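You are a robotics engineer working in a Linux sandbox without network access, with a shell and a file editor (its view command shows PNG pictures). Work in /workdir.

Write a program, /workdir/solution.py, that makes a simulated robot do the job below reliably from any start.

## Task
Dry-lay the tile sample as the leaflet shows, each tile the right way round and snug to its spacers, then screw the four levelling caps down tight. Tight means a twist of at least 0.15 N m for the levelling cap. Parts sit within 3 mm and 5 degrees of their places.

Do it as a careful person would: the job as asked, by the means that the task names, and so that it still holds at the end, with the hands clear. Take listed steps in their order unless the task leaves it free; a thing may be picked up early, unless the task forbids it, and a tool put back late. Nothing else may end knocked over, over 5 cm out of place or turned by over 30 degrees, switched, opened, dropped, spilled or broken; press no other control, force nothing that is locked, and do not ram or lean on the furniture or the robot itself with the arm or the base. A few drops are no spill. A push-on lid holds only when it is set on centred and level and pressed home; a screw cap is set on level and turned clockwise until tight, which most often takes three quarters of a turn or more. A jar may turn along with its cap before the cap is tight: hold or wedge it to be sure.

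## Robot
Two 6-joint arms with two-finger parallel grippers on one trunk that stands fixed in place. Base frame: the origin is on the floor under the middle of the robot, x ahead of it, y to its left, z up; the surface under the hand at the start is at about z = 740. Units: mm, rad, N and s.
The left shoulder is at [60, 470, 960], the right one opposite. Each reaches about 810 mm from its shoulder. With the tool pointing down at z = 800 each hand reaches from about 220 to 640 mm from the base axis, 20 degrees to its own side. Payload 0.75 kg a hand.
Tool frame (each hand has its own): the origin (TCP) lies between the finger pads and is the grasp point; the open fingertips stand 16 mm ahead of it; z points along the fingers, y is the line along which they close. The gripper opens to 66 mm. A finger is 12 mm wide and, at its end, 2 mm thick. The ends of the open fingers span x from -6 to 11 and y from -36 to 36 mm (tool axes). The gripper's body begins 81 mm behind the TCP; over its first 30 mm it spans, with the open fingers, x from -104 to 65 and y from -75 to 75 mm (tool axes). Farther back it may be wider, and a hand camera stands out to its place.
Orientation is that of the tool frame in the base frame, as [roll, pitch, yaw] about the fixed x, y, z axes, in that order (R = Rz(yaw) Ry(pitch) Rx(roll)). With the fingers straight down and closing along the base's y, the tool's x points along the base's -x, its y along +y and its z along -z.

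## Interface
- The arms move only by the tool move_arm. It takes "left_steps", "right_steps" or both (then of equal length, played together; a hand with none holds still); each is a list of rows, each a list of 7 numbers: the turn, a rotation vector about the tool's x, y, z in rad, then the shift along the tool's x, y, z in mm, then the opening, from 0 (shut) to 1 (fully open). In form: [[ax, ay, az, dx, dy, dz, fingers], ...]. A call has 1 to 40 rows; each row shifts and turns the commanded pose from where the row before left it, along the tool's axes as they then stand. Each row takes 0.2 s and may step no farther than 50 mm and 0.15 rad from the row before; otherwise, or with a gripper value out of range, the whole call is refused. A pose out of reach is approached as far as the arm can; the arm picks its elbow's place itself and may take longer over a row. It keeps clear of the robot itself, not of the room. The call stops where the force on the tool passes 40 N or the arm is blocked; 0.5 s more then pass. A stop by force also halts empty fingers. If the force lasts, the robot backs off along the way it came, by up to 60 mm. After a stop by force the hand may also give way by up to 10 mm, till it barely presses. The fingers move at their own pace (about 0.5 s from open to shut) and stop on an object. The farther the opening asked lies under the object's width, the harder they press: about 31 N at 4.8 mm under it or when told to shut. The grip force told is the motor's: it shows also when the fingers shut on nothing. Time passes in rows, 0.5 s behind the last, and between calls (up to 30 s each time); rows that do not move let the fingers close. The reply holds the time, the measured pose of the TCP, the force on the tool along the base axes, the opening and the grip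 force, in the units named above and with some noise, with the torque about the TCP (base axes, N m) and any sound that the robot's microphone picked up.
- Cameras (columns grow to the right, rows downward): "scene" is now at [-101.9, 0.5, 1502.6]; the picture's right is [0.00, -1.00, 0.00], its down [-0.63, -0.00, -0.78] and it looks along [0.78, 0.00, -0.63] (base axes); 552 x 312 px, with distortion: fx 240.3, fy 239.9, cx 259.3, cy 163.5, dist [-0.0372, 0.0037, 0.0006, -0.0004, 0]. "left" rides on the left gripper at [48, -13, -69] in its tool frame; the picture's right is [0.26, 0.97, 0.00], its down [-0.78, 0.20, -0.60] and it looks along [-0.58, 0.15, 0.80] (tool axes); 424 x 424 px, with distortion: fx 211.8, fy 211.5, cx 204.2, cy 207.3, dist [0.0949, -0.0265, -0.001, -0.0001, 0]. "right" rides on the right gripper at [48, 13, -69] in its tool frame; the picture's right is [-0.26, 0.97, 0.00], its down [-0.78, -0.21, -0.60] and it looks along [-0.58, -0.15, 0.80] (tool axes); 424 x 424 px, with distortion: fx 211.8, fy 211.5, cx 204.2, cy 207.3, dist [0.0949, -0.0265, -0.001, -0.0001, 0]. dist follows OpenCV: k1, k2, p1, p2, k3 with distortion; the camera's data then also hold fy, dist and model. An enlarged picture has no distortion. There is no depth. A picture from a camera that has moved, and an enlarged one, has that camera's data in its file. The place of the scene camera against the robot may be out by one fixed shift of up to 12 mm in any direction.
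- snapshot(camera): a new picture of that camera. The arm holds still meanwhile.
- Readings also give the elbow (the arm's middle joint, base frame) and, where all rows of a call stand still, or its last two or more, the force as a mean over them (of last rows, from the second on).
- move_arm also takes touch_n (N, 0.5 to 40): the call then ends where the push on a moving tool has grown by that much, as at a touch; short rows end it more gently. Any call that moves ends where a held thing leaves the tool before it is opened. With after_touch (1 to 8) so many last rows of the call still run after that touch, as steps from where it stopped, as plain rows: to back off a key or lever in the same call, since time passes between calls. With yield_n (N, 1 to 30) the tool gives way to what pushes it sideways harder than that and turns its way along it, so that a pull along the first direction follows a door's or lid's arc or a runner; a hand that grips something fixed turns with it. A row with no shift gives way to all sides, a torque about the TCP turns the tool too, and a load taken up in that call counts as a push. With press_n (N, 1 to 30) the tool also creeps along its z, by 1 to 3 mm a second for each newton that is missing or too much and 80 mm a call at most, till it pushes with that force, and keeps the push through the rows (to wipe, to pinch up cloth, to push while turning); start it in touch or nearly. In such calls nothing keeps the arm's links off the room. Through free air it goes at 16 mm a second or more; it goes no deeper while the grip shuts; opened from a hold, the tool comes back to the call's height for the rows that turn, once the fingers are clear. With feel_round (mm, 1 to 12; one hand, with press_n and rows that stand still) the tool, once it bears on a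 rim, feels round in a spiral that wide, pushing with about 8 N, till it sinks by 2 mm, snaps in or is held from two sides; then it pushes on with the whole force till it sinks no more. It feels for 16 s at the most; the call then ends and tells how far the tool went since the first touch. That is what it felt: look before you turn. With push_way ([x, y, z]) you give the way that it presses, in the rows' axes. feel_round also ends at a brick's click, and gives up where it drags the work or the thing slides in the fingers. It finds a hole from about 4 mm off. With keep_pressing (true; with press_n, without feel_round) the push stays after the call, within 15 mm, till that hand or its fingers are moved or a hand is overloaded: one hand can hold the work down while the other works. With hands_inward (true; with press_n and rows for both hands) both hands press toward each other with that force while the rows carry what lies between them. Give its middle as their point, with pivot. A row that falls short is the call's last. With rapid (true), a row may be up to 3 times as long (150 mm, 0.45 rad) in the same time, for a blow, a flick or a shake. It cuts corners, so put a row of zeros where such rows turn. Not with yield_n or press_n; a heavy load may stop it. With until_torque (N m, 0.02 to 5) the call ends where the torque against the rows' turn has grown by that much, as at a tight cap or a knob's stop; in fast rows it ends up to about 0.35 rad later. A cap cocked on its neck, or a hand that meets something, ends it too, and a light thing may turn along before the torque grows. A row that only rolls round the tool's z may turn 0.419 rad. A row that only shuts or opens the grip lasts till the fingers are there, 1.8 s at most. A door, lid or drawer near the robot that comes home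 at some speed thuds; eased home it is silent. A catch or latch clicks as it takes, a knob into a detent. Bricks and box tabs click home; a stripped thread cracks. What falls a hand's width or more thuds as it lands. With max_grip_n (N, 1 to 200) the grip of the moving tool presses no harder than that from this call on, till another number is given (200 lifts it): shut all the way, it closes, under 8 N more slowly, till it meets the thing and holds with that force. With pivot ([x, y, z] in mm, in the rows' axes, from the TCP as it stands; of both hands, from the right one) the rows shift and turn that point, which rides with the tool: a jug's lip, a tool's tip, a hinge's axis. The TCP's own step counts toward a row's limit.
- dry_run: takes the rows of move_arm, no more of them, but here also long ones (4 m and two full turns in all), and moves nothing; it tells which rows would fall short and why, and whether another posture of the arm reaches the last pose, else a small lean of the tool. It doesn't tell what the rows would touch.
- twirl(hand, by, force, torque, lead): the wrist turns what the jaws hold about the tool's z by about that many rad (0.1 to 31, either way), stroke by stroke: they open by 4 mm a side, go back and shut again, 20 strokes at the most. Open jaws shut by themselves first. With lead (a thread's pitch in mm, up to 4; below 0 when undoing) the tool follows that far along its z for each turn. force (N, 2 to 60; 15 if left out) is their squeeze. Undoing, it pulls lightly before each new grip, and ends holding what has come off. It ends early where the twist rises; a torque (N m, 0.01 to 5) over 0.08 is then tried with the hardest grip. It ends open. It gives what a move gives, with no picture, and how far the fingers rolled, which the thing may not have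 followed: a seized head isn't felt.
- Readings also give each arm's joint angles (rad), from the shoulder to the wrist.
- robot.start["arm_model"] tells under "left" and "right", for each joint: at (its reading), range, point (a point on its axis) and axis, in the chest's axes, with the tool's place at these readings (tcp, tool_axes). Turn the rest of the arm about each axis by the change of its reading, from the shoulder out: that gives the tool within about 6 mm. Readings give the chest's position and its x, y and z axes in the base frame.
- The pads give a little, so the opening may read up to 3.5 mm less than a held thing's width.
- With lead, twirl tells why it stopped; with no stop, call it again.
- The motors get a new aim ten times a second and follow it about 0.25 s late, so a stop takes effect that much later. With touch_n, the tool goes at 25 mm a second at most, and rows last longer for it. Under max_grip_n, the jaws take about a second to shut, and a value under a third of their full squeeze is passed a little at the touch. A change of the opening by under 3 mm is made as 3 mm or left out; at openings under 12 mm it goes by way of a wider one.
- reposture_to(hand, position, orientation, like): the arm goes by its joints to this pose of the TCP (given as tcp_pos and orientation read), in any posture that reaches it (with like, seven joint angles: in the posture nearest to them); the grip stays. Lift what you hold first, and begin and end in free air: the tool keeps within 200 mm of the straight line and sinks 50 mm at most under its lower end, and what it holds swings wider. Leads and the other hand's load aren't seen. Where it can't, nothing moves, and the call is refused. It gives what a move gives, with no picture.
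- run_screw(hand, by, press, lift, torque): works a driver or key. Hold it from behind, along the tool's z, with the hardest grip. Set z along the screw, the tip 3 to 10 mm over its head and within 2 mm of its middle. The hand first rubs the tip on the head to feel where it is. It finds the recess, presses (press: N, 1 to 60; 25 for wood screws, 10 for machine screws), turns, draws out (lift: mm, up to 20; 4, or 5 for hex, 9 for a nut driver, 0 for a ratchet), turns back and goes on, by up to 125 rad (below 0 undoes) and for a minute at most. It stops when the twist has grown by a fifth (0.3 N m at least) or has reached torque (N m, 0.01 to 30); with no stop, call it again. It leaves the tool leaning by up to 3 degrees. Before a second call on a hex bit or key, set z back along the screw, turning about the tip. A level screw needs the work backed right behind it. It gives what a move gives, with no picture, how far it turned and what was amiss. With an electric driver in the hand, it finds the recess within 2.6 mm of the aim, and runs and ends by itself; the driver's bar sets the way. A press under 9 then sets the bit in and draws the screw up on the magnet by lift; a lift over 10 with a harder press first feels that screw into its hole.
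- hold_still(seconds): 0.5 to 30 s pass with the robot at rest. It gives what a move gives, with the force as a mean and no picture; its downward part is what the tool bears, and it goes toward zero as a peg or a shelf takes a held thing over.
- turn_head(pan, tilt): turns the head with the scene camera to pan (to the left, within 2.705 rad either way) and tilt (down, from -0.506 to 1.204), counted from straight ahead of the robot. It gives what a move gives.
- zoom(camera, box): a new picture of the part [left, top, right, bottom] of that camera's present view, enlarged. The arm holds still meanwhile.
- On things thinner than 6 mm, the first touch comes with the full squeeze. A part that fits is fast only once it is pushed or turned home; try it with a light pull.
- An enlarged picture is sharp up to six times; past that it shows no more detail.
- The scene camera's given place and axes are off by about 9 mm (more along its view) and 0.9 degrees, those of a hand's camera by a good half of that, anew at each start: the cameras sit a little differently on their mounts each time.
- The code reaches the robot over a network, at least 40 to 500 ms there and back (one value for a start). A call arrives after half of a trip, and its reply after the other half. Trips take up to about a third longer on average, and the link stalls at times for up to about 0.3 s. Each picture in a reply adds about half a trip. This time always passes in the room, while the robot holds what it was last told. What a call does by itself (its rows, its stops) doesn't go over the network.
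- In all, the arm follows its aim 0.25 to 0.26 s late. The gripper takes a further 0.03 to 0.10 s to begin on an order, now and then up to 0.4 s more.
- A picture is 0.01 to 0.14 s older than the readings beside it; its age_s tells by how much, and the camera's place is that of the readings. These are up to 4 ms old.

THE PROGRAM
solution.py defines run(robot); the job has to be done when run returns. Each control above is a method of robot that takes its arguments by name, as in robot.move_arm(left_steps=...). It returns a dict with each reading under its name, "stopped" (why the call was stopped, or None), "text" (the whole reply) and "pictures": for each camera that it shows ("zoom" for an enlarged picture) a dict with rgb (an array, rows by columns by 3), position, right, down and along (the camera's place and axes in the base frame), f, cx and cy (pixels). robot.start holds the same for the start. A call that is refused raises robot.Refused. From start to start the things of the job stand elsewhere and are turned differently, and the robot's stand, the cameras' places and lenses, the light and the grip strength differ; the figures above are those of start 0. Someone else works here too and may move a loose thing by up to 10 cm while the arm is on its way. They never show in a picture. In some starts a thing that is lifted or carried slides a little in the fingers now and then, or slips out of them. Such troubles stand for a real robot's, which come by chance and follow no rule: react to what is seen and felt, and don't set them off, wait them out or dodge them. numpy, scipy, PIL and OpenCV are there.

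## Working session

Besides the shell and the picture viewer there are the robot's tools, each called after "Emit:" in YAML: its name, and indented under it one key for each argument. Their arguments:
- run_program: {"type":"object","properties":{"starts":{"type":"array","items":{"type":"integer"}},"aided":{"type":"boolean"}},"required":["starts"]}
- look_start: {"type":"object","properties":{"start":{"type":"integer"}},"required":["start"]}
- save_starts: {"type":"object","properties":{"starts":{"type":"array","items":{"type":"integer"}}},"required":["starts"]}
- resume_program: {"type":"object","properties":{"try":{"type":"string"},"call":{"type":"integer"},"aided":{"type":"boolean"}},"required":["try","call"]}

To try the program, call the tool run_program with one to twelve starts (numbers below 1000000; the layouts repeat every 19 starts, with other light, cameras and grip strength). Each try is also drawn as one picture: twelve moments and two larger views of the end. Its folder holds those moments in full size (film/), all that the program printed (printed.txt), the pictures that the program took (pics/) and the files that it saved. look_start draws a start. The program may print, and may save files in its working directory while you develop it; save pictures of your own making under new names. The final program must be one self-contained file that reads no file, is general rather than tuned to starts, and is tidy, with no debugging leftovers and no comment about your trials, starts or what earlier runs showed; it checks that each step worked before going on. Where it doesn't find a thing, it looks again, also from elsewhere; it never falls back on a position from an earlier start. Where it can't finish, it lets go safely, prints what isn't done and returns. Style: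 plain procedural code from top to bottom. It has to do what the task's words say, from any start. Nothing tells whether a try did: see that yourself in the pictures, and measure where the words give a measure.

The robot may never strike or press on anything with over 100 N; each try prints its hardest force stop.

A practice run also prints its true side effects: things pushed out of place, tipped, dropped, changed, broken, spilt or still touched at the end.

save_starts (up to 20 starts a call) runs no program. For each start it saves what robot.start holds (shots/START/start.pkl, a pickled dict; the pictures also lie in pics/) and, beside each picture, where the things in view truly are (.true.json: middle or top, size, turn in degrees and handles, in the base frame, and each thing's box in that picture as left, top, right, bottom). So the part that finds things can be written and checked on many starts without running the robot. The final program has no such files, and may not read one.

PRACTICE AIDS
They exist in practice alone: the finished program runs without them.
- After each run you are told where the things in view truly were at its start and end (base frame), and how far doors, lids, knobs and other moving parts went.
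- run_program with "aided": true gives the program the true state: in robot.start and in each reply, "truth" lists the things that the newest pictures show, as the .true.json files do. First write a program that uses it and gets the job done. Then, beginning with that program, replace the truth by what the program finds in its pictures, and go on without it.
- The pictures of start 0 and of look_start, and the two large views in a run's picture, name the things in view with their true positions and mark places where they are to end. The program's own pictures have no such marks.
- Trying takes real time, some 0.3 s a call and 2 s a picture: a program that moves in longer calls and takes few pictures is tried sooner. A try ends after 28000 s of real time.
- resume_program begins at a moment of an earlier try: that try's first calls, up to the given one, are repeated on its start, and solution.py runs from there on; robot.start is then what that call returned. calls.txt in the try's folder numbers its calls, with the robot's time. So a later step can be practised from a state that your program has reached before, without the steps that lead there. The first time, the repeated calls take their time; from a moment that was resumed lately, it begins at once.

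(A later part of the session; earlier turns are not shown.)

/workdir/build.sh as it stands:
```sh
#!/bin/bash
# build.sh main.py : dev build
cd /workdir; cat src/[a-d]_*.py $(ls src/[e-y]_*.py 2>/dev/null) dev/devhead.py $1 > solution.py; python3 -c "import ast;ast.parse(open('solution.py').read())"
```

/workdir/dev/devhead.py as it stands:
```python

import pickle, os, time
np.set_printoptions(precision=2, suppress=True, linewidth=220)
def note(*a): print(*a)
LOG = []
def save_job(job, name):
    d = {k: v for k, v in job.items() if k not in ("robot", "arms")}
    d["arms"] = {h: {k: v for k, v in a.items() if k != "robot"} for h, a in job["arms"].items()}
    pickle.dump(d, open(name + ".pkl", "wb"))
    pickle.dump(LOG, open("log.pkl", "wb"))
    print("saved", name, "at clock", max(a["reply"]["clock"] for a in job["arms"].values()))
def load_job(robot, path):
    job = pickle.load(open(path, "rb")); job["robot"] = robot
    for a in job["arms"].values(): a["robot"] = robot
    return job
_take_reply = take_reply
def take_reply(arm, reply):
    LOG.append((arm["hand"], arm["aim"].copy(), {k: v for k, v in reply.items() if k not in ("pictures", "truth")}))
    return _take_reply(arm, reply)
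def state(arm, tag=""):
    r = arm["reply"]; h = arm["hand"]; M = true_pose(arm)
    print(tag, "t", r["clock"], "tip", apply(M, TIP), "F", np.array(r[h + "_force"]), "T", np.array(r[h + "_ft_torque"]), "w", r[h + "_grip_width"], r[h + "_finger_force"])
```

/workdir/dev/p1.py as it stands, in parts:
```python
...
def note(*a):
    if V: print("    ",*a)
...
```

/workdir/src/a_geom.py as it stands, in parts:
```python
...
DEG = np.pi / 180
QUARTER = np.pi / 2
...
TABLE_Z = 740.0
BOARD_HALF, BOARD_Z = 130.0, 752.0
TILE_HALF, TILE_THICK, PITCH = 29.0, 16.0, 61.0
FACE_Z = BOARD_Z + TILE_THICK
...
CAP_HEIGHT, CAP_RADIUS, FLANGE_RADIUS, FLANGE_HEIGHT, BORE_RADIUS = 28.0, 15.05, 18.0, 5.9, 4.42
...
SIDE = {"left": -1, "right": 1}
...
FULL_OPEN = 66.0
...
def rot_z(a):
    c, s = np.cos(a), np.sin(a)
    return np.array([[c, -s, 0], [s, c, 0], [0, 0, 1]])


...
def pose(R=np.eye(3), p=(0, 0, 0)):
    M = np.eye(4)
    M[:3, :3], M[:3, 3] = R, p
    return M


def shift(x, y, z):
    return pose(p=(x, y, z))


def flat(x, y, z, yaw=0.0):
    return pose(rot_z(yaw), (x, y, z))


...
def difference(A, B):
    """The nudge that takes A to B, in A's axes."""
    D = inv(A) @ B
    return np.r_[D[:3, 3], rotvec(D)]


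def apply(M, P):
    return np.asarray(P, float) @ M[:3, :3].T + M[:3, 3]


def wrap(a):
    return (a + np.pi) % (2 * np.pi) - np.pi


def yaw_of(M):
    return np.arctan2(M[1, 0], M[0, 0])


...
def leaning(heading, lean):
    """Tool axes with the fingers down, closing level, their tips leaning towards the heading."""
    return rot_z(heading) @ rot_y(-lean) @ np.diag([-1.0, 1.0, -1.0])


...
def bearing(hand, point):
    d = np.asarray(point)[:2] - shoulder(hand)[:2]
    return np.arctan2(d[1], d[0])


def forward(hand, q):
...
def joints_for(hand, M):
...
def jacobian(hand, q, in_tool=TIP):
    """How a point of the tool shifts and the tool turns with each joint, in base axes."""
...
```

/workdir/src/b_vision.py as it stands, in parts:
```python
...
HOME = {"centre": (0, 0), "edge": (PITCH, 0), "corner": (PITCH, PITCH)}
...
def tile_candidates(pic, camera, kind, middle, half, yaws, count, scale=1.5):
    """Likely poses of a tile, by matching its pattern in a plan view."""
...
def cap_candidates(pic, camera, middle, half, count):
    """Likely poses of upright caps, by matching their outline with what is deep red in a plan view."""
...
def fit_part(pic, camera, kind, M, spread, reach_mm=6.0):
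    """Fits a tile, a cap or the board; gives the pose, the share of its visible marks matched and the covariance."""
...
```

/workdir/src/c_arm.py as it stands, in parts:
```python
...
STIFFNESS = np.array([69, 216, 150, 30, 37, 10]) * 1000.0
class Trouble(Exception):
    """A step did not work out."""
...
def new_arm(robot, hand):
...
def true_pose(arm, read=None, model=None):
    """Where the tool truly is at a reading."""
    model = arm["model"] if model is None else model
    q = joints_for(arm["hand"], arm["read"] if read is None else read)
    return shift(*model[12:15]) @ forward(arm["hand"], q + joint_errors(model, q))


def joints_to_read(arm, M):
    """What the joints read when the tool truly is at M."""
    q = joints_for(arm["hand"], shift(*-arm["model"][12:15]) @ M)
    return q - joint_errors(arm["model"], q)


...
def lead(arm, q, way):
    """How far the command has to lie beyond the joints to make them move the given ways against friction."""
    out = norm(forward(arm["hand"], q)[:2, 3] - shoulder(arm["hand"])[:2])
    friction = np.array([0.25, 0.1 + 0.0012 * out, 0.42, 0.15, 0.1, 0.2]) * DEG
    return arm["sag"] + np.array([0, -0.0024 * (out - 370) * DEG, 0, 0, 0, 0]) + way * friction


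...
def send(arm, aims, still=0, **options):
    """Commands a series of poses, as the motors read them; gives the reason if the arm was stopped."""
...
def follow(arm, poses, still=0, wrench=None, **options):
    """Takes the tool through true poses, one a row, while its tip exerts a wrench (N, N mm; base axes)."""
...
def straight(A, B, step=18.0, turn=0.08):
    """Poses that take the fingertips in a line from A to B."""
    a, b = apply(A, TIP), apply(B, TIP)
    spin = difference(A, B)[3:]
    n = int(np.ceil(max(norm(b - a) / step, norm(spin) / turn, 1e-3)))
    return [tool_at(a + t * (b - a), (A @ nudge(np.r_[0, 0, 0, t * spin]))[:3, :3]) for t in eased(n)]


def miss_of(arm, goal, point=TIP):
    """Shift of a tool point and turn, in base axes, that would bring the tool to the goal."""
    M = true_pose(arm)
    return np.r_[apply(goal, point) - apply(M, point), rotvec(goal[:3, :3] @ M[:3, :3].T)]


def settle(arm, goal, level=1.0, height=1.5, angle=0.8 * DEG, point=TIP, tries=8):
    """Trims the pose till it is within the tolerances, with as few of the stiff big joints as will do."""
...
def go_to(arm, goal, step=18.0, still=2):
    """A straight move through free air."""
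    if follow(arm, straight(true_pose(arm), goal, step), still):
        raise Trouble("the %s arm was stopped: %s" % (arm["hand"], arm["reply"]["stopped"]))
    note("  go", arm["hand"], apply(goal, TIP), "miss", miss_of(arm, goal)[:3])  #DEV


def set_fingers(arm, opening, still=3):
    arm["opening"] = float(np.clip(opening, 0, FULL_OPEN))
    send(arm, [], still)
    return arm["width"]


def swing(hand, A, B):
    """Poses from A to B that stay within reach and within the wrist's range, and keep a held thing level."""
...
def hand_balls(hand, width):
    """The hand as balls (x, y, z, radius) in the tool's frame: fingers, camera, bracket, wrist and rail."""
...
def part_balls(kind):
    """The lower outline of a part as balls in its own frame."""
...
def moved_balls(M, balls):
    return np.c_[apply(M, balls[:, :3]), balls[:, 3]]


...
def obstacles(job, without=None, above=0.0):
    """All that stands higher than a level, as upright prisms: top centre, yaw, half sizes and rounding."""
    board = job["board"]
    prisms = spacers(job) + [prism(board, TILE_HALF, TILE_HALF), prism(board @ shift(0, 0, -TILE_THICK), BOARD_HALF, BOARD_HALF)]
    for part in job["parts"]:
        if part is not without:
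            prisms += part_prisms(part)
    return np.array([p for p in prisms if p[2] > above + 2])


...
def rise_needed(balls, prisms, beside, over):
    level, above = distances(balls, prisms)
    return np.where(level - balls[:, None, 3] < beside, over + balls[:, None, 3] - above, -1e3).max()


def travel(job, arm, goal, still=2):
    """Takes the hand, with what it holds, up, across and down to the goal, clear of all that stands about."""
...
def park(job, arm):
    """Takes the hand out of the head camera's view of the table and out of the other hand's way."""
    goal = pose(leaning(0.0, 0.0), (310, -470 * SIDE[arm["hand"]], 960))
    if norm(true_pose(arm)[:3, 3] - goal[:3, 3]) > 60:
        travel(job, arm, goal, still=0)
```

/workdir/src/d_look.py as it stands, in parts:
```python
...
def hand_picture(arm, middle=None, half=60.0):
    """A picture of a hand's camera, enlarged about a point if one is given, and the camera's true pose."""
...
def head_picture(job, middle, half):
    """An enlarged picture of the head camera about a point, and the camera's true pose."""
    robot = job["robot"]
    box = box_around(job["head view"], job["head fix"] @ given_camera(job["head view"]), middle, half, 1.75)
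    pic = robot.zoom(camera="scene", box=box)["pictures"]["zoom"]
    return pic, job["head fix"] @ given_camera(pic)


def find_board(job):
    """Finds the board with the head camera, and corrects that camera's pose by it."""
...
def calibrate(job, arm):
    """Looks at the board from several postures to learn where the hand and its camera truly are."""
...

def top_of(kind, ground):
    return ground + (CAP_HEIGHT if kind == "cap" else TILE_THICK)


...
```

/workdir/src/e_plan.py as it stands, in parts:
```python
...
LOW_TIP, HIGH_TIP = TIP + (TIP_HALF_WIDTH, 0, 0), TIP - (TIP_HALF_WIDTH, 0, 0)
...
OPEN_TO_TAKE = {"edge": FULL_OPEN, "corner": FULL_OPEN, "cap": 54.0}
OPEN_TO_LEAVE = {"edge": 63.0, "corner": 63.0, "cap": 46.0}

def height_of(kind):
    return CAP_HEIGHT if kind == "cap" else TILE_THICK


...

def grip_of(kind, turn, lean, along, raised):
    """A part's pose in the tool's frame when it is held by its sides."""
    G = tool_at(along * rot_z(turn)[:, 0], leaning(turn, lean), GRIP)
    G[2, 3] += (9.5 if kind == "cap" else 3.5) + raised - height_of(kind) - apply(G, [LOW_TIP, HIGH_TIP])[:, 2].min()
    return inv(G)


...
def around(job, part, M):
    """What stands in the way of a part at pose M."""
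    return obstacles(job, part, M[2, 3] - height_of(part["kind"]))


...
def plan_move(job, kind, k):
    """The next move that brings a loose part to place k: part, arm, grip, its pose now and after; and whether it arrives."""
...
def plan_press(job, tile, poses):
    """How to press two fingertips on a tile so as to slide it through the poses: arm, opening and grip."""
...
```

```bash
cd /workdir && python3 - <<'E'
s=open('src/d_look.py').read()
old=s[s.index('def top_of('):]
new='''def good_fit(kind, share):
    return share > (0.42 if kind == "cap" else 0.62)


def measure(pic, camera, kind, guess, doubt, tilt=0.02):
    """The pose of a part that is expected within some mm of a guess, or None if it is not seen there."""
    spread = (doubt, doubt, 3, tilt, tilt, 0 if kind == "cap" else 0.1)
    M, share, _ = fit_part(pic, camera, kind, guess, spread, doubt + 2)
    if share < (0.55 if kind == "cap" else 0.85):
        if kind == "cap":
            guesses = [guess @ shift(*(doubt * rot_z(k * QUARTER)[:, 0])) for k in range(4)]
        else:
            yaws = yaw_of(guess) + np.arange(-15, 16, 5) * DEG
            guesses = tile_candidates(pic, camera, kind, guess[:3, 3], (doubt + 6,) * 2, yaws, 2)
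        fits = [fit_part(pic, camera, kind, other, spread, 5)[:2] for other in guesses]
        M, share = max(fits + [(M, share)], key=lambda fit: fit[1])
    note("  measure", kind, "share %.2f" % share, difference(guess, M) * [1, 1, 1, 57, 57, 57])  #DEV
    return M if good_fit(kind, share) else None


def look_at(arm, kind, guess, doubt, tilt=0.02):
    """Measures a part with a hand's camera."""
    middle = guess[:3, 3] - (0, 0, CAP_HEIGHT / 2) if kind == "cap" else None
    return measure(*hand_picture(arm, middle, 40 + doubt), kind, guess, doubt, tilt)


def board_in(job, pic, camera):
    """Where a hand's picture shows the board; the arm's small errors shift it as they shift all else."""
    B, share, _ = fit_part(pic, camera, "centre", job["board"], (1.5, 1.5, 1.5, 0.008, 0.008, 0.008), 3)
    note("  board", "share %.2f" % share, difference(job["board"], B) * [1, 1, 1, 57, 57, 57])  #DEV
    return B if share > 0.15 else job["board"]


def levelled(M):
    return flat(*M[:3, 3], yaw_of(M))


def height_of(kind):
    return CAP_HEIGHT if kind == "cap" else TILE_THICK


def place_of(job, kind, k):
    """Where the k-th part of a kind belongs."""
    at = (PITCH / 2, PITCH / 2, CAP_HEIGHT) if kind == "cap" else (*HOME[kind], 0)
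    return job["board"] @ flat(0, 0, 0, k * QUARTER) @ shift(*at)


def offset_of(place, M):
    """How far a pose is off a place, in the place's axes: x, y and yaw."""
    D = inv(place) @ M
    return np.array([D[0, 3], D[1, 3], yaw_of(D)])


def parts_in(job, pic, camera, middle, half, ground):
    """The tiles and caps that a picture shows about a point, standing on the table or on the board."""
    found = []
    for kind in ("edge", "corner", "cap"):
        level = np.r_[middle[:2], ground + height_of(kind)]
        if kind == "cap":
            guesses = cap_candidates(pic, camera, level, half, 10)
        else:
            guesses = tile_candidates(pic, camera, kind, level, half, np.arange(0, 360, 10) * DEG, 9, 2.0)
        for guess in guesses:
            M, share, _ = fit_part(pic, camera, kind, guess, (6, 6, 0, 0, 0, 0 if kind == "cap" else 0.15))
            on_board = abs(offset_of(job["board"], M)[:2]).max() < BOARD_HALF
            if 0.3 < share < 0.8 and on_board == (ground > TABLE_Z): note("  cand", kind, M[:3, 3], round(yaw_of(M) / DEG, 1), round(share, 2))  #DEV
            if good_fit(kind, share) and on_board == (ground > TABLE_Z):
                found.append({"kind": kind, "pose": M, "share": share, "place": None})
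    return found


def part_at(job, kind, k):
    return next((part for part in job["parts"] if part["kind"] == kind and part["place"] == k), None)


def note_places(job):
    """Notes for each place the tile that lies in it, or by it and turned so that it can be slid in."""
    pairs = []
    for part, k in itertools.product(job["parts"], range(4)):
        if part["kind"] != "cap" and part["pose"][2, 3] > FACE_Z - 5:
            x, y, yaw = offset_of(place_of(job, part["kind"], k), part["pose"])
            if abs(yaw) < 30 * DEG and x > -6 and (y > -6 or part["kind"] == "edge"):
                pairs.append((np.hypot(x, y), part, k))
    for _, part, k in sorted(pairs, key=lambda pair: pair[0]):
        if part_at(job, part["kind"], k) is None:
            part["place"] = k


def survey(job):
    """Clears the head camera's view and finds all parts anew."""
    for arm in job["arms"].values():
        park(job, arm)
    job["robot"].hold_still(seconds=0.5)
    centre = job["board"][:3, 3]
    pic, camera = head_picture(job, centre, 140)
    seen, share, _ = fit_part(pic, camera, "centre", job["board"], (2, 2, 2, 0.005, 0.005, 0.005), 4)
    note("  head board", "share %.2f" % share, difference(job["board"], seen) * [1, 1, 1, 57, 57, 57])  #DEV
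    if share > 0.4:
        camera = job["board"] @ inv(seen) @ camera
    found = parts_in(job, pic, camera, centre, (BOARD_HALF, BOARD_HALF), BOARD_Z)
    for side in (-1, 1):
        middle = centre + (20, side * 280, -10)
        found += parts_in(job, *head_picture(job, middle, 185), middle, (290, 300), TABLE_Z)
    job["parts"] = [part for part in job["parts"] if part["kind"] == "cap" and part["place"] is not None]
    for part in sorted(found, key=lambda part: -part["share"]):
        if all(norm(part["pose"][:2, 3] - other["pose"][:2, 3]) > 30 for other in job["parts"]):
            job["parts"].append(part)
    note_places(job)
    note("survey", len(job["parts"]), *["%s%d(%.1f %.1f %.1f)" % (p["kind"][0], p["place"], *(offset_of(place_of(job, p["kind"], p["place"]), p["pose"]) * [1, 1, 57.3])) for p in job["parts"] if p["place"] is not None and p["kind"] != "cap"])  #DEV
'''
s=s.replace(old,new)
open('src/d_look.py','w').write(s)
s=open('src/e_plan.py').read()
old=s[s.index('def height_of('):s.index('def grip_of(')]
s=s.replace(old,'')
open('src/e_plan.py','w').write(s)
s=open('src/c_arm.py').read()
s=s.replace('if p[2] > above + 2]','if p[2] > above + 5]')
open('src/c_arm.py','w').write(s)
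E
cat > src/f_carry.py <<'E'


# ---------------------------------------------------------------- taking and leaving parts

def holds(arm, kind):
    """Whether the shut fingers stand as wide as the part."""
    return arm["opening"] == 0 and -3.5 < arm["width"] - 2 * (CAP_RADIUS if kind == "cap" else TILE_HALF) < 1.5


def work_with(job, arm):
    for other in job["arms"].values():
        if other is not arm:
            park(job, other)


def rise(arm, height):
    go_to(arm, shift(0, 0, height) @ true_pose(arm), 8, still=0)


def take(job, arm, part, grip, start):
    """Looks at a part from above, takes it and lifts it."""
    kind = part["kind"]
    work_with(job, arm)
    arm["opening"] = OPEN_TO_TAKE[kind]
    travel(job, arm, shift(0, 0, 45) @ start @ inv(grip), still=3)
    seen = look_at(arm, kind, start, 5)
    if seen is None or norm(seen[:2, 3] - start[:2, 3]) > 9 or abs(offset_of(start, seen)[2]) > 8 * DEG:
        raise Trouble("the %s is no longer where it was seen" % kind)
    part["pose"] = levelled(seen)
    G = part["pose"] @ inv(grip)
    above = shift(0, 0, height_of(kind) + 2) @ G
    go_to(arm, above, 8)
    settle(arm, above, 1.2, 3.0, 1.2 * DEG)
    go_to(arm, G, 5)
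    if abs(miss_of(arm, G)[2]) > 6:
        raise Trouble("the fingers did not get down beside the %s" % kind)
    settle(arm, G, 1.5, 1.2, 1.2 * DEG, tries=4)
    set_fingers(arm, 0, 4)
    if not holds(arm, kind):
        raise Trouble("the fingers missed the %s" % kind)
    part["in_tool"] = inv(true_pose(arm)) @ part["pose"]
    part["in_tool"][1, 3] = 0
    part["from"], part["place"], arm["held"] = part["pose"], None, part
    rise(arm, 18)


def check_hold(arm, pic, camera):
    """Measures how the held part sits in the fingers now."""
    part = arm["held"]
    seen = measure(pic, camera, part["kind"], true_pose(arm) @ part["in_tool"], 4, 0.06)
    if not holds(arm, part["kind"]):
        raise Trouble("the %s slipped out of the fingers" % part["kind"])
    if seen is not None:
        part["in_tool"] = inv(true_pose(arm)) @ seen
    return seen is not None


def let_go(job, arm, pose_left):
    """Opens the fingers a little and lifts them off the part."""
    part = arm["held"]
    set_fingers(arm, OPEN_TO_LEAVE[part["kind"]], 2)
    part["pose"], arm["held"] = pose_left, None
    rise(arm, height_of(part["kind"]) + 6)


def put_down(job, arm, grip, goal):
    """Sets the held part down at a pose on the board or the table."""
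    part = arm["held"]
    kind, ground = part["kind"], goal[2, 3] - height_of(part["kind"])
    G = goal @ inv(grip)
    balls = np.vstack([moved_balls(G, hand_balls(arm["hand"], FULL_OPEN)), moved_balls(goal, part_balls(kind))])
    lift = shift(0, 0, max(14, rise_needed(balls, around(job, part, goal), 7, 6)))
    travel(job, arm, lift @ G, still=3)
    pic, camera = hand_picture(arm, (true_pose(arm) @ part["in_tool"])[:3, 3] - (0, 0, 14) if kind == "cap" else None, 45)
    check_hold(arm, pic, camera)
    held = levelled(G @ part["in_tool"])
    G = goal @ inv(flat(*held[:3, 3], yaw_of(goal)) if kind == "cap" else held) @ G
    G[2, 3] += max(-2.0, ground + 0.5 - apply(G, [LOW_TIP, HIGH_TIP])[:, 2].min())
    settle(arm, lift @ G, 1.2, 3.0, 0.7 * DEG)
    if follow(arm, straight(true_pose(arm), G, 4), 2, np.zeros(6)) or miss_of(arm, G)[2] < -6:
        raise Trouble("the %s did not get down" % kind)
    settle(arm, G, 3.0, 2.6, 1.5 * DEG, tries=2)
    let_go(job, arm, flat(*(true_pose(arm) @ part["in_tool"])[:2, 3], goal[2, 3], yaw_of(goal)))
E
cat > src/g_slide.py <<'E'


# ---------------------------------------------------------------- sliding a tile home

PRESS_N, DRAG_FRICTION, FRICTION_RADIUS = 15.0, 0.40, 34.0
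SPACER_TIP_X = 10.0 - TILE_HALF


def exert(arm, G, wrench, still=1):
    """Commands a true pose in which the fingertips exert a wrench."""
    q = joints_to_read(arm, G)
    torques = jacobian(arm["hand"], q, LOW_TIP).T @ wrench
    if send(arm, [forward(arm["hand"], q + lead(arm, q, arm["way"]) + torques / STIFFNESS)], still):
        raise Trouble("the %s arm was stopped: %s" % (arm["hand"], arm["reply"]["stopped"]))


def set_ways(arm, G, onward):
    """Notes which way each joint has to turn from pose G onward."""
    dq = joints_to_read(arm, onward) - joints_to_read(arm, G)
    arm["way"] = np.where(abs(dq) > 0.04 * DEG, np.sign(dq), arm["way"])


def drag(arm, hold, goal, step=2.0):
    """Drags the pressed tile towards a pose till it is there or stuck."""
    to_tool = inv(hold["grip"])
    now = true_pose(arm) @ hold["grip"]
    origin, yaw = now[:2, 3].copy(), yaw_of(now)
    length, turn = norm(goal[:2, 3] - origin), wrap(yaw_of(goal) - yaw)
    along = (goal[:2, 3] - origin) / length
    across = np.array([-along[1], along[0]])
    J = jacobian(arm["hand"], joints_for(arm["hand"], arm["read"]), LOW_TIP)[:3]
    spring = inv(J / STIFFNESS @ J.T)[:2, :2]
    ahead = stuck = 0
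    for _ in range(int(2 * length / step) + 10):
        done = (now[:2, 3] - origin) @ along
        if done > length - 0.8 or stuck > 6:
            break
        ahead = min(max(ahead, done) + step, done + 4, length)
        xy = origin + along * ahead
        turn_due = np.clip(wrap(yaw + turn * min(1, 1.4 * ahead / length) - yaw_of(now)), -2.5 * DEG, 2.5 * DEG)
        way = np.r_[along + across * np.clip((xy - now[:2, 3]) @ across / 6, -0.6, 0.6), FRICTION_RADIUS * turn_due / 2.5]
        force = DRAG_FRICTION * PRESS_N * way / norm(way)
        target = flat(*xy, hold["z"], yaw_of(now) + 0.5 * turn_due)
        set_ways(arm, target @ to_tool, flat(*(xy + 2 * along), hold["z"], yaw_of(now) + turn_due) @ to_tool)
        hold["wrench"] = np.r_[force[:2] + hold["pull"], -PRESS_N, 0, 0, FRICTION_RADIUS * force[2]]
        exert(arm, target @ to_tool, hold["wrench"])
        before, now = now, true_pose(arm) @ hold["grip"]
        hold["pull"] += 0.6 * spring @ (xy - now[:2, 3])
        hold["pull"] *= min(1, 9 / norm(hold["pull"]))
        stuck = stuck + 1 if norm(now[:2, 3] - before[:2, 3]) < 0.3 else 0
        if TRACE: B = rot_z(bearing(arm["hand"], now[:3, 3])).T; note("     at", offset_of(hold["place"], now) * [1, 1, 57.3], "pull", B[:2, :2] @ hold["pull"], "F", B @ arm["reply"][arm["hand"] + "_force"], "M %.0f" % hold["wrench"][5])  #DEV
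    if stuck:
        hold["pull"] *= 0.3


def snugness(offset):
    """Under 1 where a tile is as snug as it should be."""
    return max(norm(offset[:2]) / 1.2, abs(offset[2]) / (1.6 * DEG))


def edge_goals(offset):
    """Where to drag an edge tile next. Its front corners have to pass between two spacer tips."""
    x, y, yaw = offset
    corners = apply(flat(x, y, 0, yaw), [(-TILE_HALF, side * TILE_HALF, 0) for side in (-1, 1)])
    depths, aside = SPACER_TIP_X - corners[:, 0], corners[:, 1].mean()
    if depths.min() > 1.5 and abs(aside) < 2.5:
        return [(-4, 0, 0)]
    if depths.max() > 2.5 and abs(aside) < 7 and abs(yaw) > 2.5 * DEG:
        return [(x - 2, y - aside + 3 * np.sign(yaw), yaw), (-4, 2 * np.sign(yaw), 0)]
    if abs(aside) < 1.2 and abs(yaw) < 3 * DEG and depths.max() < 1.5:
        return [(-4, y - aside, 0)]
    if depths.max() > -1.5:
        return [(x + depths.max() + 5, y, yaw / 2)]
    if abs(y) < 8 and abs(yaw) > 3 * DEG:
        return [(24, 0, 0)] if x < 19 else [(14, 0, 0)]
    return [(14, 0, 0)] if np.hypot(x - 14, y) > 4 else [(-4, 0, 0)]


def corner_goals(offset):
    """Where to drag a corner tile next. It has to come in clear of its neighbours, and square."""
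    x, y, yaw = offset
    clear = 4 + TILE_HALF * abs(np.sin(yaw))
    if min(x, y) < -1.5 or min(x, y) < 2 and max(x, y) > 6:
        return [(max(x, clear), max(y, clear), 0)]
    if max(x, y) > 10:
        return [(clear + 1, clear + 1, 0)]
    if abs(yaw) > 1.3 * DEG:
        return [(x + 7, y + 7, 0)]
    return [(-4, -4, 0)] if abs(x - y) < 2.5 else [(0, 0, 0), (-4, -4, 0)] if min(x, y) > 1.5 else [(x - 6 * x / max(x, y) - 1, y - 6 * y / max(x, y) - 1, 0)]


def slide_home(job, tile):
    """Presses two fingertips on a tile that lies by its place and slides it in, looking after each stretch."""
    kind, home = tile["kind"], place_of(job, tile["kind"], tile["place"])
    arm, opening, grip = plan_press(job, tile, [tile["pose"], home])
    work_with(job, arm)
    arm["opening"] = opening
    travel(job, arm, shift(0, 0, 14) @ tile["pose"] @ inv(grip), still=3)
    seen = look_at(arm, kind, tile["pose"], 5)
    if seen is None:
        raise Trouble("the tile is no longer by its place")
    tile["pose"] = levelled(seen)
    G = tile["pose"] @ inv(grip)
    settle(arm, shift(0, 0, 8) @ G, 2.0, 4.0, 1.0 * DEG, tries=3)
    follow(arm, straight(true_pose(arm), G, 3), 1, np.zeros(6))
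    hold = {"pull": np.zeros(2), "z": seen[2, 3], "wrench": np.array([0, 0, -PRESS_N, 0, 0, 0])}
    exert(arm, true_pose(arm), hold["wrench"])
    for stretch in range(12):
        pic, camera = hand_picture(arm)
        seen = measure(pic, camera, kind, tile["pose"], 4)
        if seen is None:
            break
        tile["pose"] = flat(*seen[:2, 3], hold["z"], yaw_of(seen))
        place = board_in(job, pic, camera) @ inv(job["board"]) @ home
        offset = offset_of(place, seen)
        hold["grip"], hold["place"] = inv(true_pose(arm)) @ tile["pose"], place
        slipped = norm((inv(grip) @ hold["grip"])[:2, 3])
        goals = (edge_goals if kind == "edge" else corner_goals)(offset)
        note("  slide", kind, tile["place"], offset * [1, 1, 57.3], "slipped %.1f" % slipped, np.array(goals) * [1, 1, 57.3] if snugness(offset) >= 1 else "snug")  #DEV
        if snugness(offset) < 1 or slipped > 7:
            break
        for x, y, yaw in goals:
            drag(arm, hold, place @ flat(x, y, 0, yaw))
        tile["pose"] = levelled(true_pose(arm) @ hold["grip"])
    G = true_pose(arm)
    for share in (0.5, 0.0):
        exert(arm, G, share * hold["wrench"] * (0.6, 0.6, 1, 0, 0, 0), 0)
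    rise(arm, 14)
E
cat > src/z_main.py <<'E'


# ---------------------------------------------------------------- the job

def far_first(job, kind):
    return sorted(range(4), key=lambda k: -round(place_of(job, kind, k)[0, 3] - job["board"][0, 3], -1) // 20)
E
cat > dev/n1.py <<'E'
TRACE = True
def run(robot):
    arms = {h: new_arm(robot, h) for h in SIDE}
    job = {"robot": robot, "arms": arms, "parts": []}
    for arm in arms.values():
        follow(arm, swing(arm["hand"], arm["read"], pose(leaning(0.0, 0.0), (310, -470 * SIDE[arm["hand"]], 960))))
    find_board(job)
    survey(job)
    for arm in arms.values():
        calibrate(job, arm)
        park(job, arm)
    save_job(job, "cal")
    kind = "edge"
    for k in (0, 1, 3, 2):
        part, arm, grip, start, goal, arrives = plan_move(job, kind, k)
        take(job, arm, part, grip, start)
        put_down(job, arm, grip, goal)
        part["place"] = k
        save_job(job, "down%d" % k)
        slide_home(job, part)
        survey(job)
    save_job(job, "edges")
E
./build.sh dev/n1.py
```

```text
(no output)
```

Emit:
run_program:
  starts: [0]
  aided: true

```text
start 0: the program crashed; ended at 491 s after 280 calls; force stops 0; side effects: ts edge2 is still touched; picture: runs/020_start0/film.png
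truly, at the start (base frame, mm): edge tile middle [435.0, 218.0, 748.0], turned 168.0 degrees; corner tile middle [401.0, 310.0, 748.0], turned 108.0 degrees; edge tile middle [408.0, -304.0, 748.0], turned 94.0 degrees; corner tile middle [421.0, -198.0, 748.0], turned 124.0 degrees; edge tile middle [672.0, 394.0, 748.0], turned -53.0 degrees; corner tile middle [533.0, 260.0, 748.0], turned -163.0 degrees; edge tile middle [546.0, -146.0, 748.0], turned 166.0 degrees; corner tile middle [488.0, -306.0, 748.0], turned 93.0 degrees; levelling cap middle [700.0, 286.0, 754.0], turned -130.0 degrees; levelling cap middle [625.0, 209.0, 754.0], turned 114.0 degrees; levelling cap middle [558.0, -285.0, 754.0], turned 114.0 degrees; levelling cap middle [657.0, -233.0, 754.0], turned -34.0 degrees
truly, at the end (base frame, mm): edge tile middle [611.0, 30.0, 760.0], turned -92.0 degrees; corner tile middle [401.0, 310.0, 748.0], turned 108.0 degrees; edge tile middle [364.0, -266.0, 748.0], turned 93.0 degrees; corner tile middle [421.0, -198.0, 748.0], turned 124.0 degrees; edge tile middle [308.0, 487.0, 933.0], turned 0.0 degrees; corner tile middle [533.0, 260.0, 748.0], turned -163.0 degrees; edge tile middle [542.0, -51.0, 760.0], turned 178.0 degrees; corner tile middle [488.0, -306.0, 748.0], turned 93.0 degrees; levelling cap middle [700.0, 286.0, 754.0], turned -130.0 degrees; levelling cap middle [625.0, 209.0, 754.0], turned 114.0 degrees; levelling cap middle [558.0, -285.0, 754.0], turned 114.0 degrees; levelling cap middle [657.0, -233.0, 754.0], turned -34.0 degrees
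 [-0.13 -0.3  -0.19  0.07 -0.1  -0.75]
  board share 0.09 [-0.32  0.07 -0.76 -0.38  0.15  0.09]
  slide edge 3 [14.98  3.18 -0.75] slipped 0.3 [[-4.  0.  0.]]
     at [14.78  3.48 -1.  ] pull [1.72 0.11] F [-12.22  -7.96  19.5 ] M 5
     at [10.39  2.71 -0.92] pull [1.35 0.07] F [-3.6 -7.2 18. ] M 23
     at [10.18  2.75 -0.88] pull [1.76 0.22] F [-13.39  -7.18  19.8 ] M 26
     at [10.05  2.83 -0.99] pull [2.77 0.51] F [-8.02 -6.95 20.3 ] M 29
     at [ 9.65  2.74 -0.99] pull [3.75 0.79] F [-17.96  -7.71  21.  ] M 34
     at [ 6.9   3.43 -1.1 ] pull [3.34 0.96] F [-11.67  -7.73  19.8 ] M 36
     at [ 5.48  3.33 -1.09] pull [3.05 1.19] F [-13.78  -8.13  19.4 ] M 44
     at [ 5.27  3.4  -1.25] pull [3.32 1.56] F [-16.17  -9.49  21.  ] M 48
     at [ 3.82  3.19 -1.32] pull [3.14 1.83] F [ 0.19 -8.56 19.6 ] M 55
     at [ 3.3   3.16 -1.18] pull [3.26 2.18] F [-10.37  -9.79  18.6 ] M 58
     at [ 3.19  3.03 -1.28] pull [3.58 2.55] F [-14.33 -11.1   20.6 ] M 52
     at [ 1.06  2.71 -1.27] pull [3.18 2.77] F [-14.21  -9.99  18.8 ] M 57
     at [-0.66  2.39 -1.25] pull [2.88 3.01] F [-15.75 -10.61  20.4 ] M 56
     at [-3.5   1.44 -1.06] pull [2.39 3.13] F [ -8.01 -10.55  18.5 ] M 56
  measure edge share 1.00 [13.24  0.86 -0.26  0.04 -0.03 -1.16]
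  board share 0.24 [-0.18 -0.09  0.5   0.02  0.05 -0.04]
  slide edge 3 [ 9.67  2.29 -2.19] slipped 13.1 [[16.09  2.29 -1.09]]
  go right [534.27 -42.6  784.82] miss [-0.39 -0.65  0.38]
  travel right [ 305.6 -470.   945. ] miss [4.29 0.32 6.37] rows 26
  head board share 0.92 [-0.02  0.1   0.02  0.01  0.01 -0.01]
  cand corner [623.08   4.38 768.  ] -56.9 0.5
  cand corner [ 369.64 -311.18  756.  ] 136.0 0.55
  cand edge [742.26  49.58 756.  ] 172.8 0.48
survey 11 e3(9.6 2.3 -2.3) e0(10.2 9.9 -2.1)
plan edge 2 cost 19.0 of 10.1 right arrives [ 395.03 -314.12]
  travel right [ 397.37 -313.95  790.45] miss [ 4.54 -0.24  1.05] rows 12
  measure edge share 0.05 [-2.94 -5.88  0.84  0.23 -0.07  7.51]
Traceback (most recent call last):
  File "solution.py", line 1419, in run
    take(job, arm, part, grip, start)
    ~~~~^^^^^^^^^^^^^^^^^^^^^^^^^^^^^
  File "solution.py", line 1198, in take
    raise Trouble("the %s is no longer where it was seen" % kind)
<run_path>.Trouble: the edge is no longer where it was seen
```

```bash
cd /workdir && wc -l solution.py && grep -v "^     at" runs/020_start0/printed.txt | cut -c1-170 | sed -n 20,140p
```

```text
1425 solution.py
  travel left [449.03 106.54 870.37] miss [-0.15 -0.73  3.39] rows 15
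  view 0.92 [ 0.06 -0.1  -0.06  0.08  0.06 -0.08] [0.1  0.11 0.16 0.11 0.11 0.07]
  travel left [431.78  46.18 853.81] miss [-1.04  0.92 -0.19] rows 20
  view 0.85 [-0.09 -0.4   0.49 -0.25 -0.01 -0.03] [0.13 0.13 0.3  0.18 0.1  0.08]
model left 0.49 [-0.77  0.01 -0.25  2.69 -2.23  2.42] [ 1.91  5.5  -3.66] [-0.35 -0.22 -0.05] [-20.28  -6.77  -1.54] [ 0.02 -0.03 -0.06]
  travel left [305.6 470.  945. ] miss [4.78 2.13 5.91] rows 21
  travel right [504.93 -31.22 867.01] miss [2.38 0.91 4.13] rows 23
  view 0.96 [15.75  2.   -3.38 -1.67  0.3  -4.32] [0.09 0.08 0.1  0.07 0.07 0.05]
  travel right [453.72 -46.29 841.79] miss [-1.23 -1.27  0.01] rows 15
  view 0.88 [ 0.04  0.13  1.38  0.04 -0.6  -0.12] [0.19 0.11 0.25 0.17 0.09 0.08]
  travel right [492.1  -85.01 841.84] miss [ 0.23 -1.7   2.62] rows 25
  view 0.94 [ 1.12 -0.55 -0.25 -0.04 -0.15 -0.04] [0.09 0.08 0.11 0.07 0.09 0.07]
  travel right [540.24   4.74 853.37] miss [0.86 0.26 3.43] rows 15
  view 0.96 [-0.37  0.22 -0.22  0.04 -0.01 -0.06] [0.14 0.14 0.28 0.09 0.09 0.11]
  travel right [529.55 -24.44 858.99] miss [-0.98 -2.68 -2.04] rows 12
  view 0.97 [0.06 0.03 0.34 0.02 0.07 0.06] [0.15 0.09 0.21 0.06 0.09 0.08]
  travel right [510.32 -12.09 858.92] miss [ 1.11 -0.67  2.65] rows 21
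  view 0.94 [-0.23  0.35 -0.15  0.   -0.01 -0.04] [0.08 0.14 0.19 0.09 0.06 0.08]
  travel right [ 436.66 -101.72  869.37] miss [0.88 1.64 2.82] rows 15
  view 0.89 [-0.06 -0.13  0.21  0.05  0.11  0.03] [0.13 0.13 0.2  0.1  0.1  0.08]
  travel right [393.38 -30.13 852.91] miss [0.35 2.2  7.18] rows 20
  view 0.56 [-0.05 -0.14  0.14  0.05 -0.01  0.03] [0.24 0.92 0.95 0.57 0.32 0.17]
model right 0.33 [-1.09 -0.03  0.07  2.64 -1.27 -5.84] [-1.23  0.57 -1.2 ] [ 0.12  0.05 -0.09] [-17.99  -9.86  -0.98] [-0.04 -0.04 -0.  ]
  travel right [ 305.6 -470.   945. ] miss [ 4.34 -3.92  4.94] rows 21
saved cal at clock 123.2
plan edge 0 cost 65.0 of 62.7 left arrives [422.98 209.33]
  travel left [425.67 222.05 791.  ] miss [ 3.72  0.08 -0.19] rows 26
  measure edge share 1.00 [ 0.27 -0.26 -0.26 -0.04 -0.02 -0.03]
  go left [425.36 221.84 763.74] miss [ 2.17 -0.28  0.43]
  settled 1 [-0.5   0.72  0.46] [0.3  0.51 0.21]
  go left [425.36 221.84 745.74] miss [ 0.44  0.54 -1.13]
  settled 0 [ 0.44  0.54 -1.13] [0.11 0.27 0.07]
  go left [425.26 221.12 764.88] miss [ 3.65 -0.54  3.93]
  travel left [591.75  99.76 772.06] miss [ 2.68 -2.75  6.16] rows 32
  measure edge share 1.00 [-1.12 -0.54  0.15 -0.1   0.08  0.17]
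  settled 4 [-0.71  0.47  0.2 ] [-0.44  0.27 -0.36]
  settled 0 [-0.24  1.05 -2.31] [0.1  0.15 0.06]
  go left [592.97  99.22 778.71] miss [ 1.51 -1.35  3.67]
saved down0 at clock 161.0
press plan left (40, -12, 50, 0) cost 12.1
  travel left [607.61  95.91 785.21] miss [ 1.37 -0.61  1.59] rows 17
  measure edge share 1.00 [-0.24  0.14  0.46 -0.1  -0.06 -0.04]
  settled 0 [ 1.13 -0.47 -3.95] [-0.17 -0.42 -0.  ]
  measure edge share 1.00 [-0.41  0.57  0.5  -0.14 -0.06  0.01]
  board share 0.18 [-0.56  1.58  0.17 -0.08 -0.25 -0.11]
  slide edge 0 [14.96 88.23  0.08] slipped 0.7 [[14.  0.  0.]]
  measure edge share 1.00 [-0.14  0.52  0.24 -0.13 -0.05 -1.68]
  board share 0.21 [ 0.13  1.28 -0.01  0.03  0.08  0.2 ]
  slide edge 0 [16.53 47.18 -1.61] slipped 1.2 [[14.  0.  0.]]
  measure edge share 1.00 [-0.91  0.09 -0.44 -0.06 -0.01 -1.43]
  board share 0.14 [-0.2   1.28  0.23  0.06 -0.02  0.27]
  slide edge 0 [18.36 46.71 -1.88] slipped 1.7 [[14.  0.  0.]]
  measure edge share 0.69 [ 0.33  2.32 -0.26 -0.19 -0.02 -4.92]
  board share 0.28 [-0.21  1.35  0.5  -0.09  0.07 -0.04]
  slide edge 0 [13.67  1.8  -5.25] slipped 3.7 [[17.53  1.8  -2.62]]
  measure edge share 0.73 [-0.97  0.2  -0.66 -0.14 -0.13 -0.07]
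  board share 0.22 [ 0.41 -0.22 -0.02 -0.11  0.01 -0.01]
  slide edge 0 [15.28  4.36 -4.07] slipped 4.2 [[24.  0.  0.]]
  measure edge share 0.65 [-0.47  0.74  0.43 -1.19  1.23 -6.47]
  board share 0.16 [ 0.44  0.02  0.03 -0.09 -0.04  0.05]
  slide edge 0 [19.12  3.25 -7.47] slipped 5.1 [[14.  0.  0.]]
  measure edge share 0.65 [ 3.53  0.9  -0.06 -0.16 -0.05  3.3 ]
  board share 0.44 [-0.57  1.92  0.37 -0.1   0.   -0.04]
  slide edge 0 [ 8.45  6.24 -3.14] slipped 5.1 [[16.54  6.24 -1.57]]
  measure edge share 0.70 [ 2.37 -0.9   0.12 -0.14 -0.11  0.62]
  board share 0.31 [-0.51  0.98  0.39 -0.14  0.01 -0.11]
  slide edge 0 [16.53 11.32 -1.83] slipped 5.2 [[14.  0.  0.]]
  measure edge share 0.47 [-1.18  0.31  0.72 -0.21 -0.   -1.94]
  go left [596.05  15.42 785.77] miss [ 6.76 -4.37 -4.05]
  travel left [305.6 470.  945. ] miss [ 4.1  -9.64  2.65] rows 27
  head board share 0.92 [ 0.    0.   -0.01  0.    0.01 -0.01]
  cand corner [623.08   4.42 768.  ] -56.9 0.49
  cand corner [ 532.86 -181.75  756.  ] -145.2 0.59
  cand corner [ 369.91 -317.65  756.  ] 140.2 0.54
  cand edge [742.46  49.5  756.  ] 171.9 0.49
  cand corner [690.44 384.04 756.  ] -20.5 0.49
survey 12 e0(10.2 9.9 -2.1)
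plan edge 1 cost 33.3 of 10.8 left arrives [661.42 384.01]
  travel left [663.2 381.6 791. ] miss [ 8.61 -7.69  6.56] rows 19
  measure edge share 1.00 [-0.5   0.31  0.55 -0.01  0.11  0.06]
  go left [662.62 381.55 764.55] miss [ 6.7  -4.55  4.79]
  settled 2 [-0.82 -0.23 -0.14] [-0.31  0.3   0.  ]
  go left [662.62 381.55 746.55] miss [ 5.29 -3.43  3.16]
  not settled [-1.86  0.71 -1.1 ] [-0.67  0.26 -0.13]
  go left [664.58 380.73 765.65] miss [11.31  0.53 14.12]
  travel left [525.74  96.98 777.55] miss [ 8.12 -9.61  5.93] rows 28
  measure edge share 1.00 [-0.54  0.89  0.08  0.01 -0.17 -0.01]
  settled 2 [0.1  0.05 0.71] [-0.16  0.16 -0.24]
  settled 1 [ 0.11 -0.48 -1.98] [0.04 0.89 0.59]
  go left [528.04  98.41 776.89] miss [ 9.31 -8.22 11.28]
saved down1 at clock 371.3
press plan left (23, -12, 50, 0) cost 3.5
  travel left [525.4   93.97 783.95] miss [10.83 -8.73 12.26] rows 19
  measure edge share 0.99 [  3.17   7.37   6.19   6.94  -1.7  -51.79]
  not settled [3.57 0.08 1.38] [0.92 1.31 0.11]
  measure edge share 0.46 [ -4.7   15.59  -0.87  -0.84  -1.54 -49.14]
  go left [498.14 111.23 777.87] miss [ 9.53 -7.83 11.09]
  travel left [305.6 470.  945. ] miss [ 7.21 -6.6   8.55] rows 26
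  head board share 0.92 [-0.04  0.09  0.04  0.01  0.01 -0.01]
  cand corner [623.11   4.6  768.  ] -56.8 0.5
  cand corner [ 532.86 -181.67  756.  ] -145.2 0.59
  cand corner [ 369.64 -311.08  756.  ] 135.9 0.55
  cand edge [742.36  49.55 756.  ] 172.5 0.48
survey 11 e0(10.1 9.9 -2.1)
plan edge 3 cost 13.2 of 12.6 right arrives [ 533.55 -156.01]
  travel right [ 534.12 -153.73  790.45] miss [ 4.61 -0.13  4.96] rows 20
  measure edge share 1.00 [ 0.67 -0.36 -0.69  0.09 -0.17 -0.06]
  go right [ 533.61 -154.3   762.76] miss [-0.49 -1.16 -2.82]
  settled 4 [0.33 0.5  1.76] [ 0.29 -0.16 -0.07]
  go right [ 533.61 -154.3   744.76] miss [-0.52 -0.29 -0.36]
  settled 0 [-0.52 -0.29 -0.36] [-0.13  0.21  0.21]
  go right [ 533.47 -154.27  762.62] miss [1.6  1.66 4.93]
  travel right [522.21 -63.66 774.45] miss [ 1.7  -0.34  3.19] rows 9
  measure edge share 1.00 [ 0.26 -0.04  0.16 -0.06 -0.19 -0.04]
  settled 1 [1.   0.12 2.69] [ 0.45 -0.3  -0.04]
  settled 0 [-0.63 -0.88 -2.29] [-0.24  0.01  0.31]
  go right [521.71 -63.78 776.29] miss [-0.22  0.08  0.06]
saved down3 at clock 433.5
press plan right (23, 0, 43, 0) cost 4.4
  travel right [526.28 -62.14 783.95] miss [-1.24  0.56 -2.28] rows 18
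  measure edge share 1.00 [-0.23 -0.42  0.14  0.13 -0.08 -0.4 ]
```

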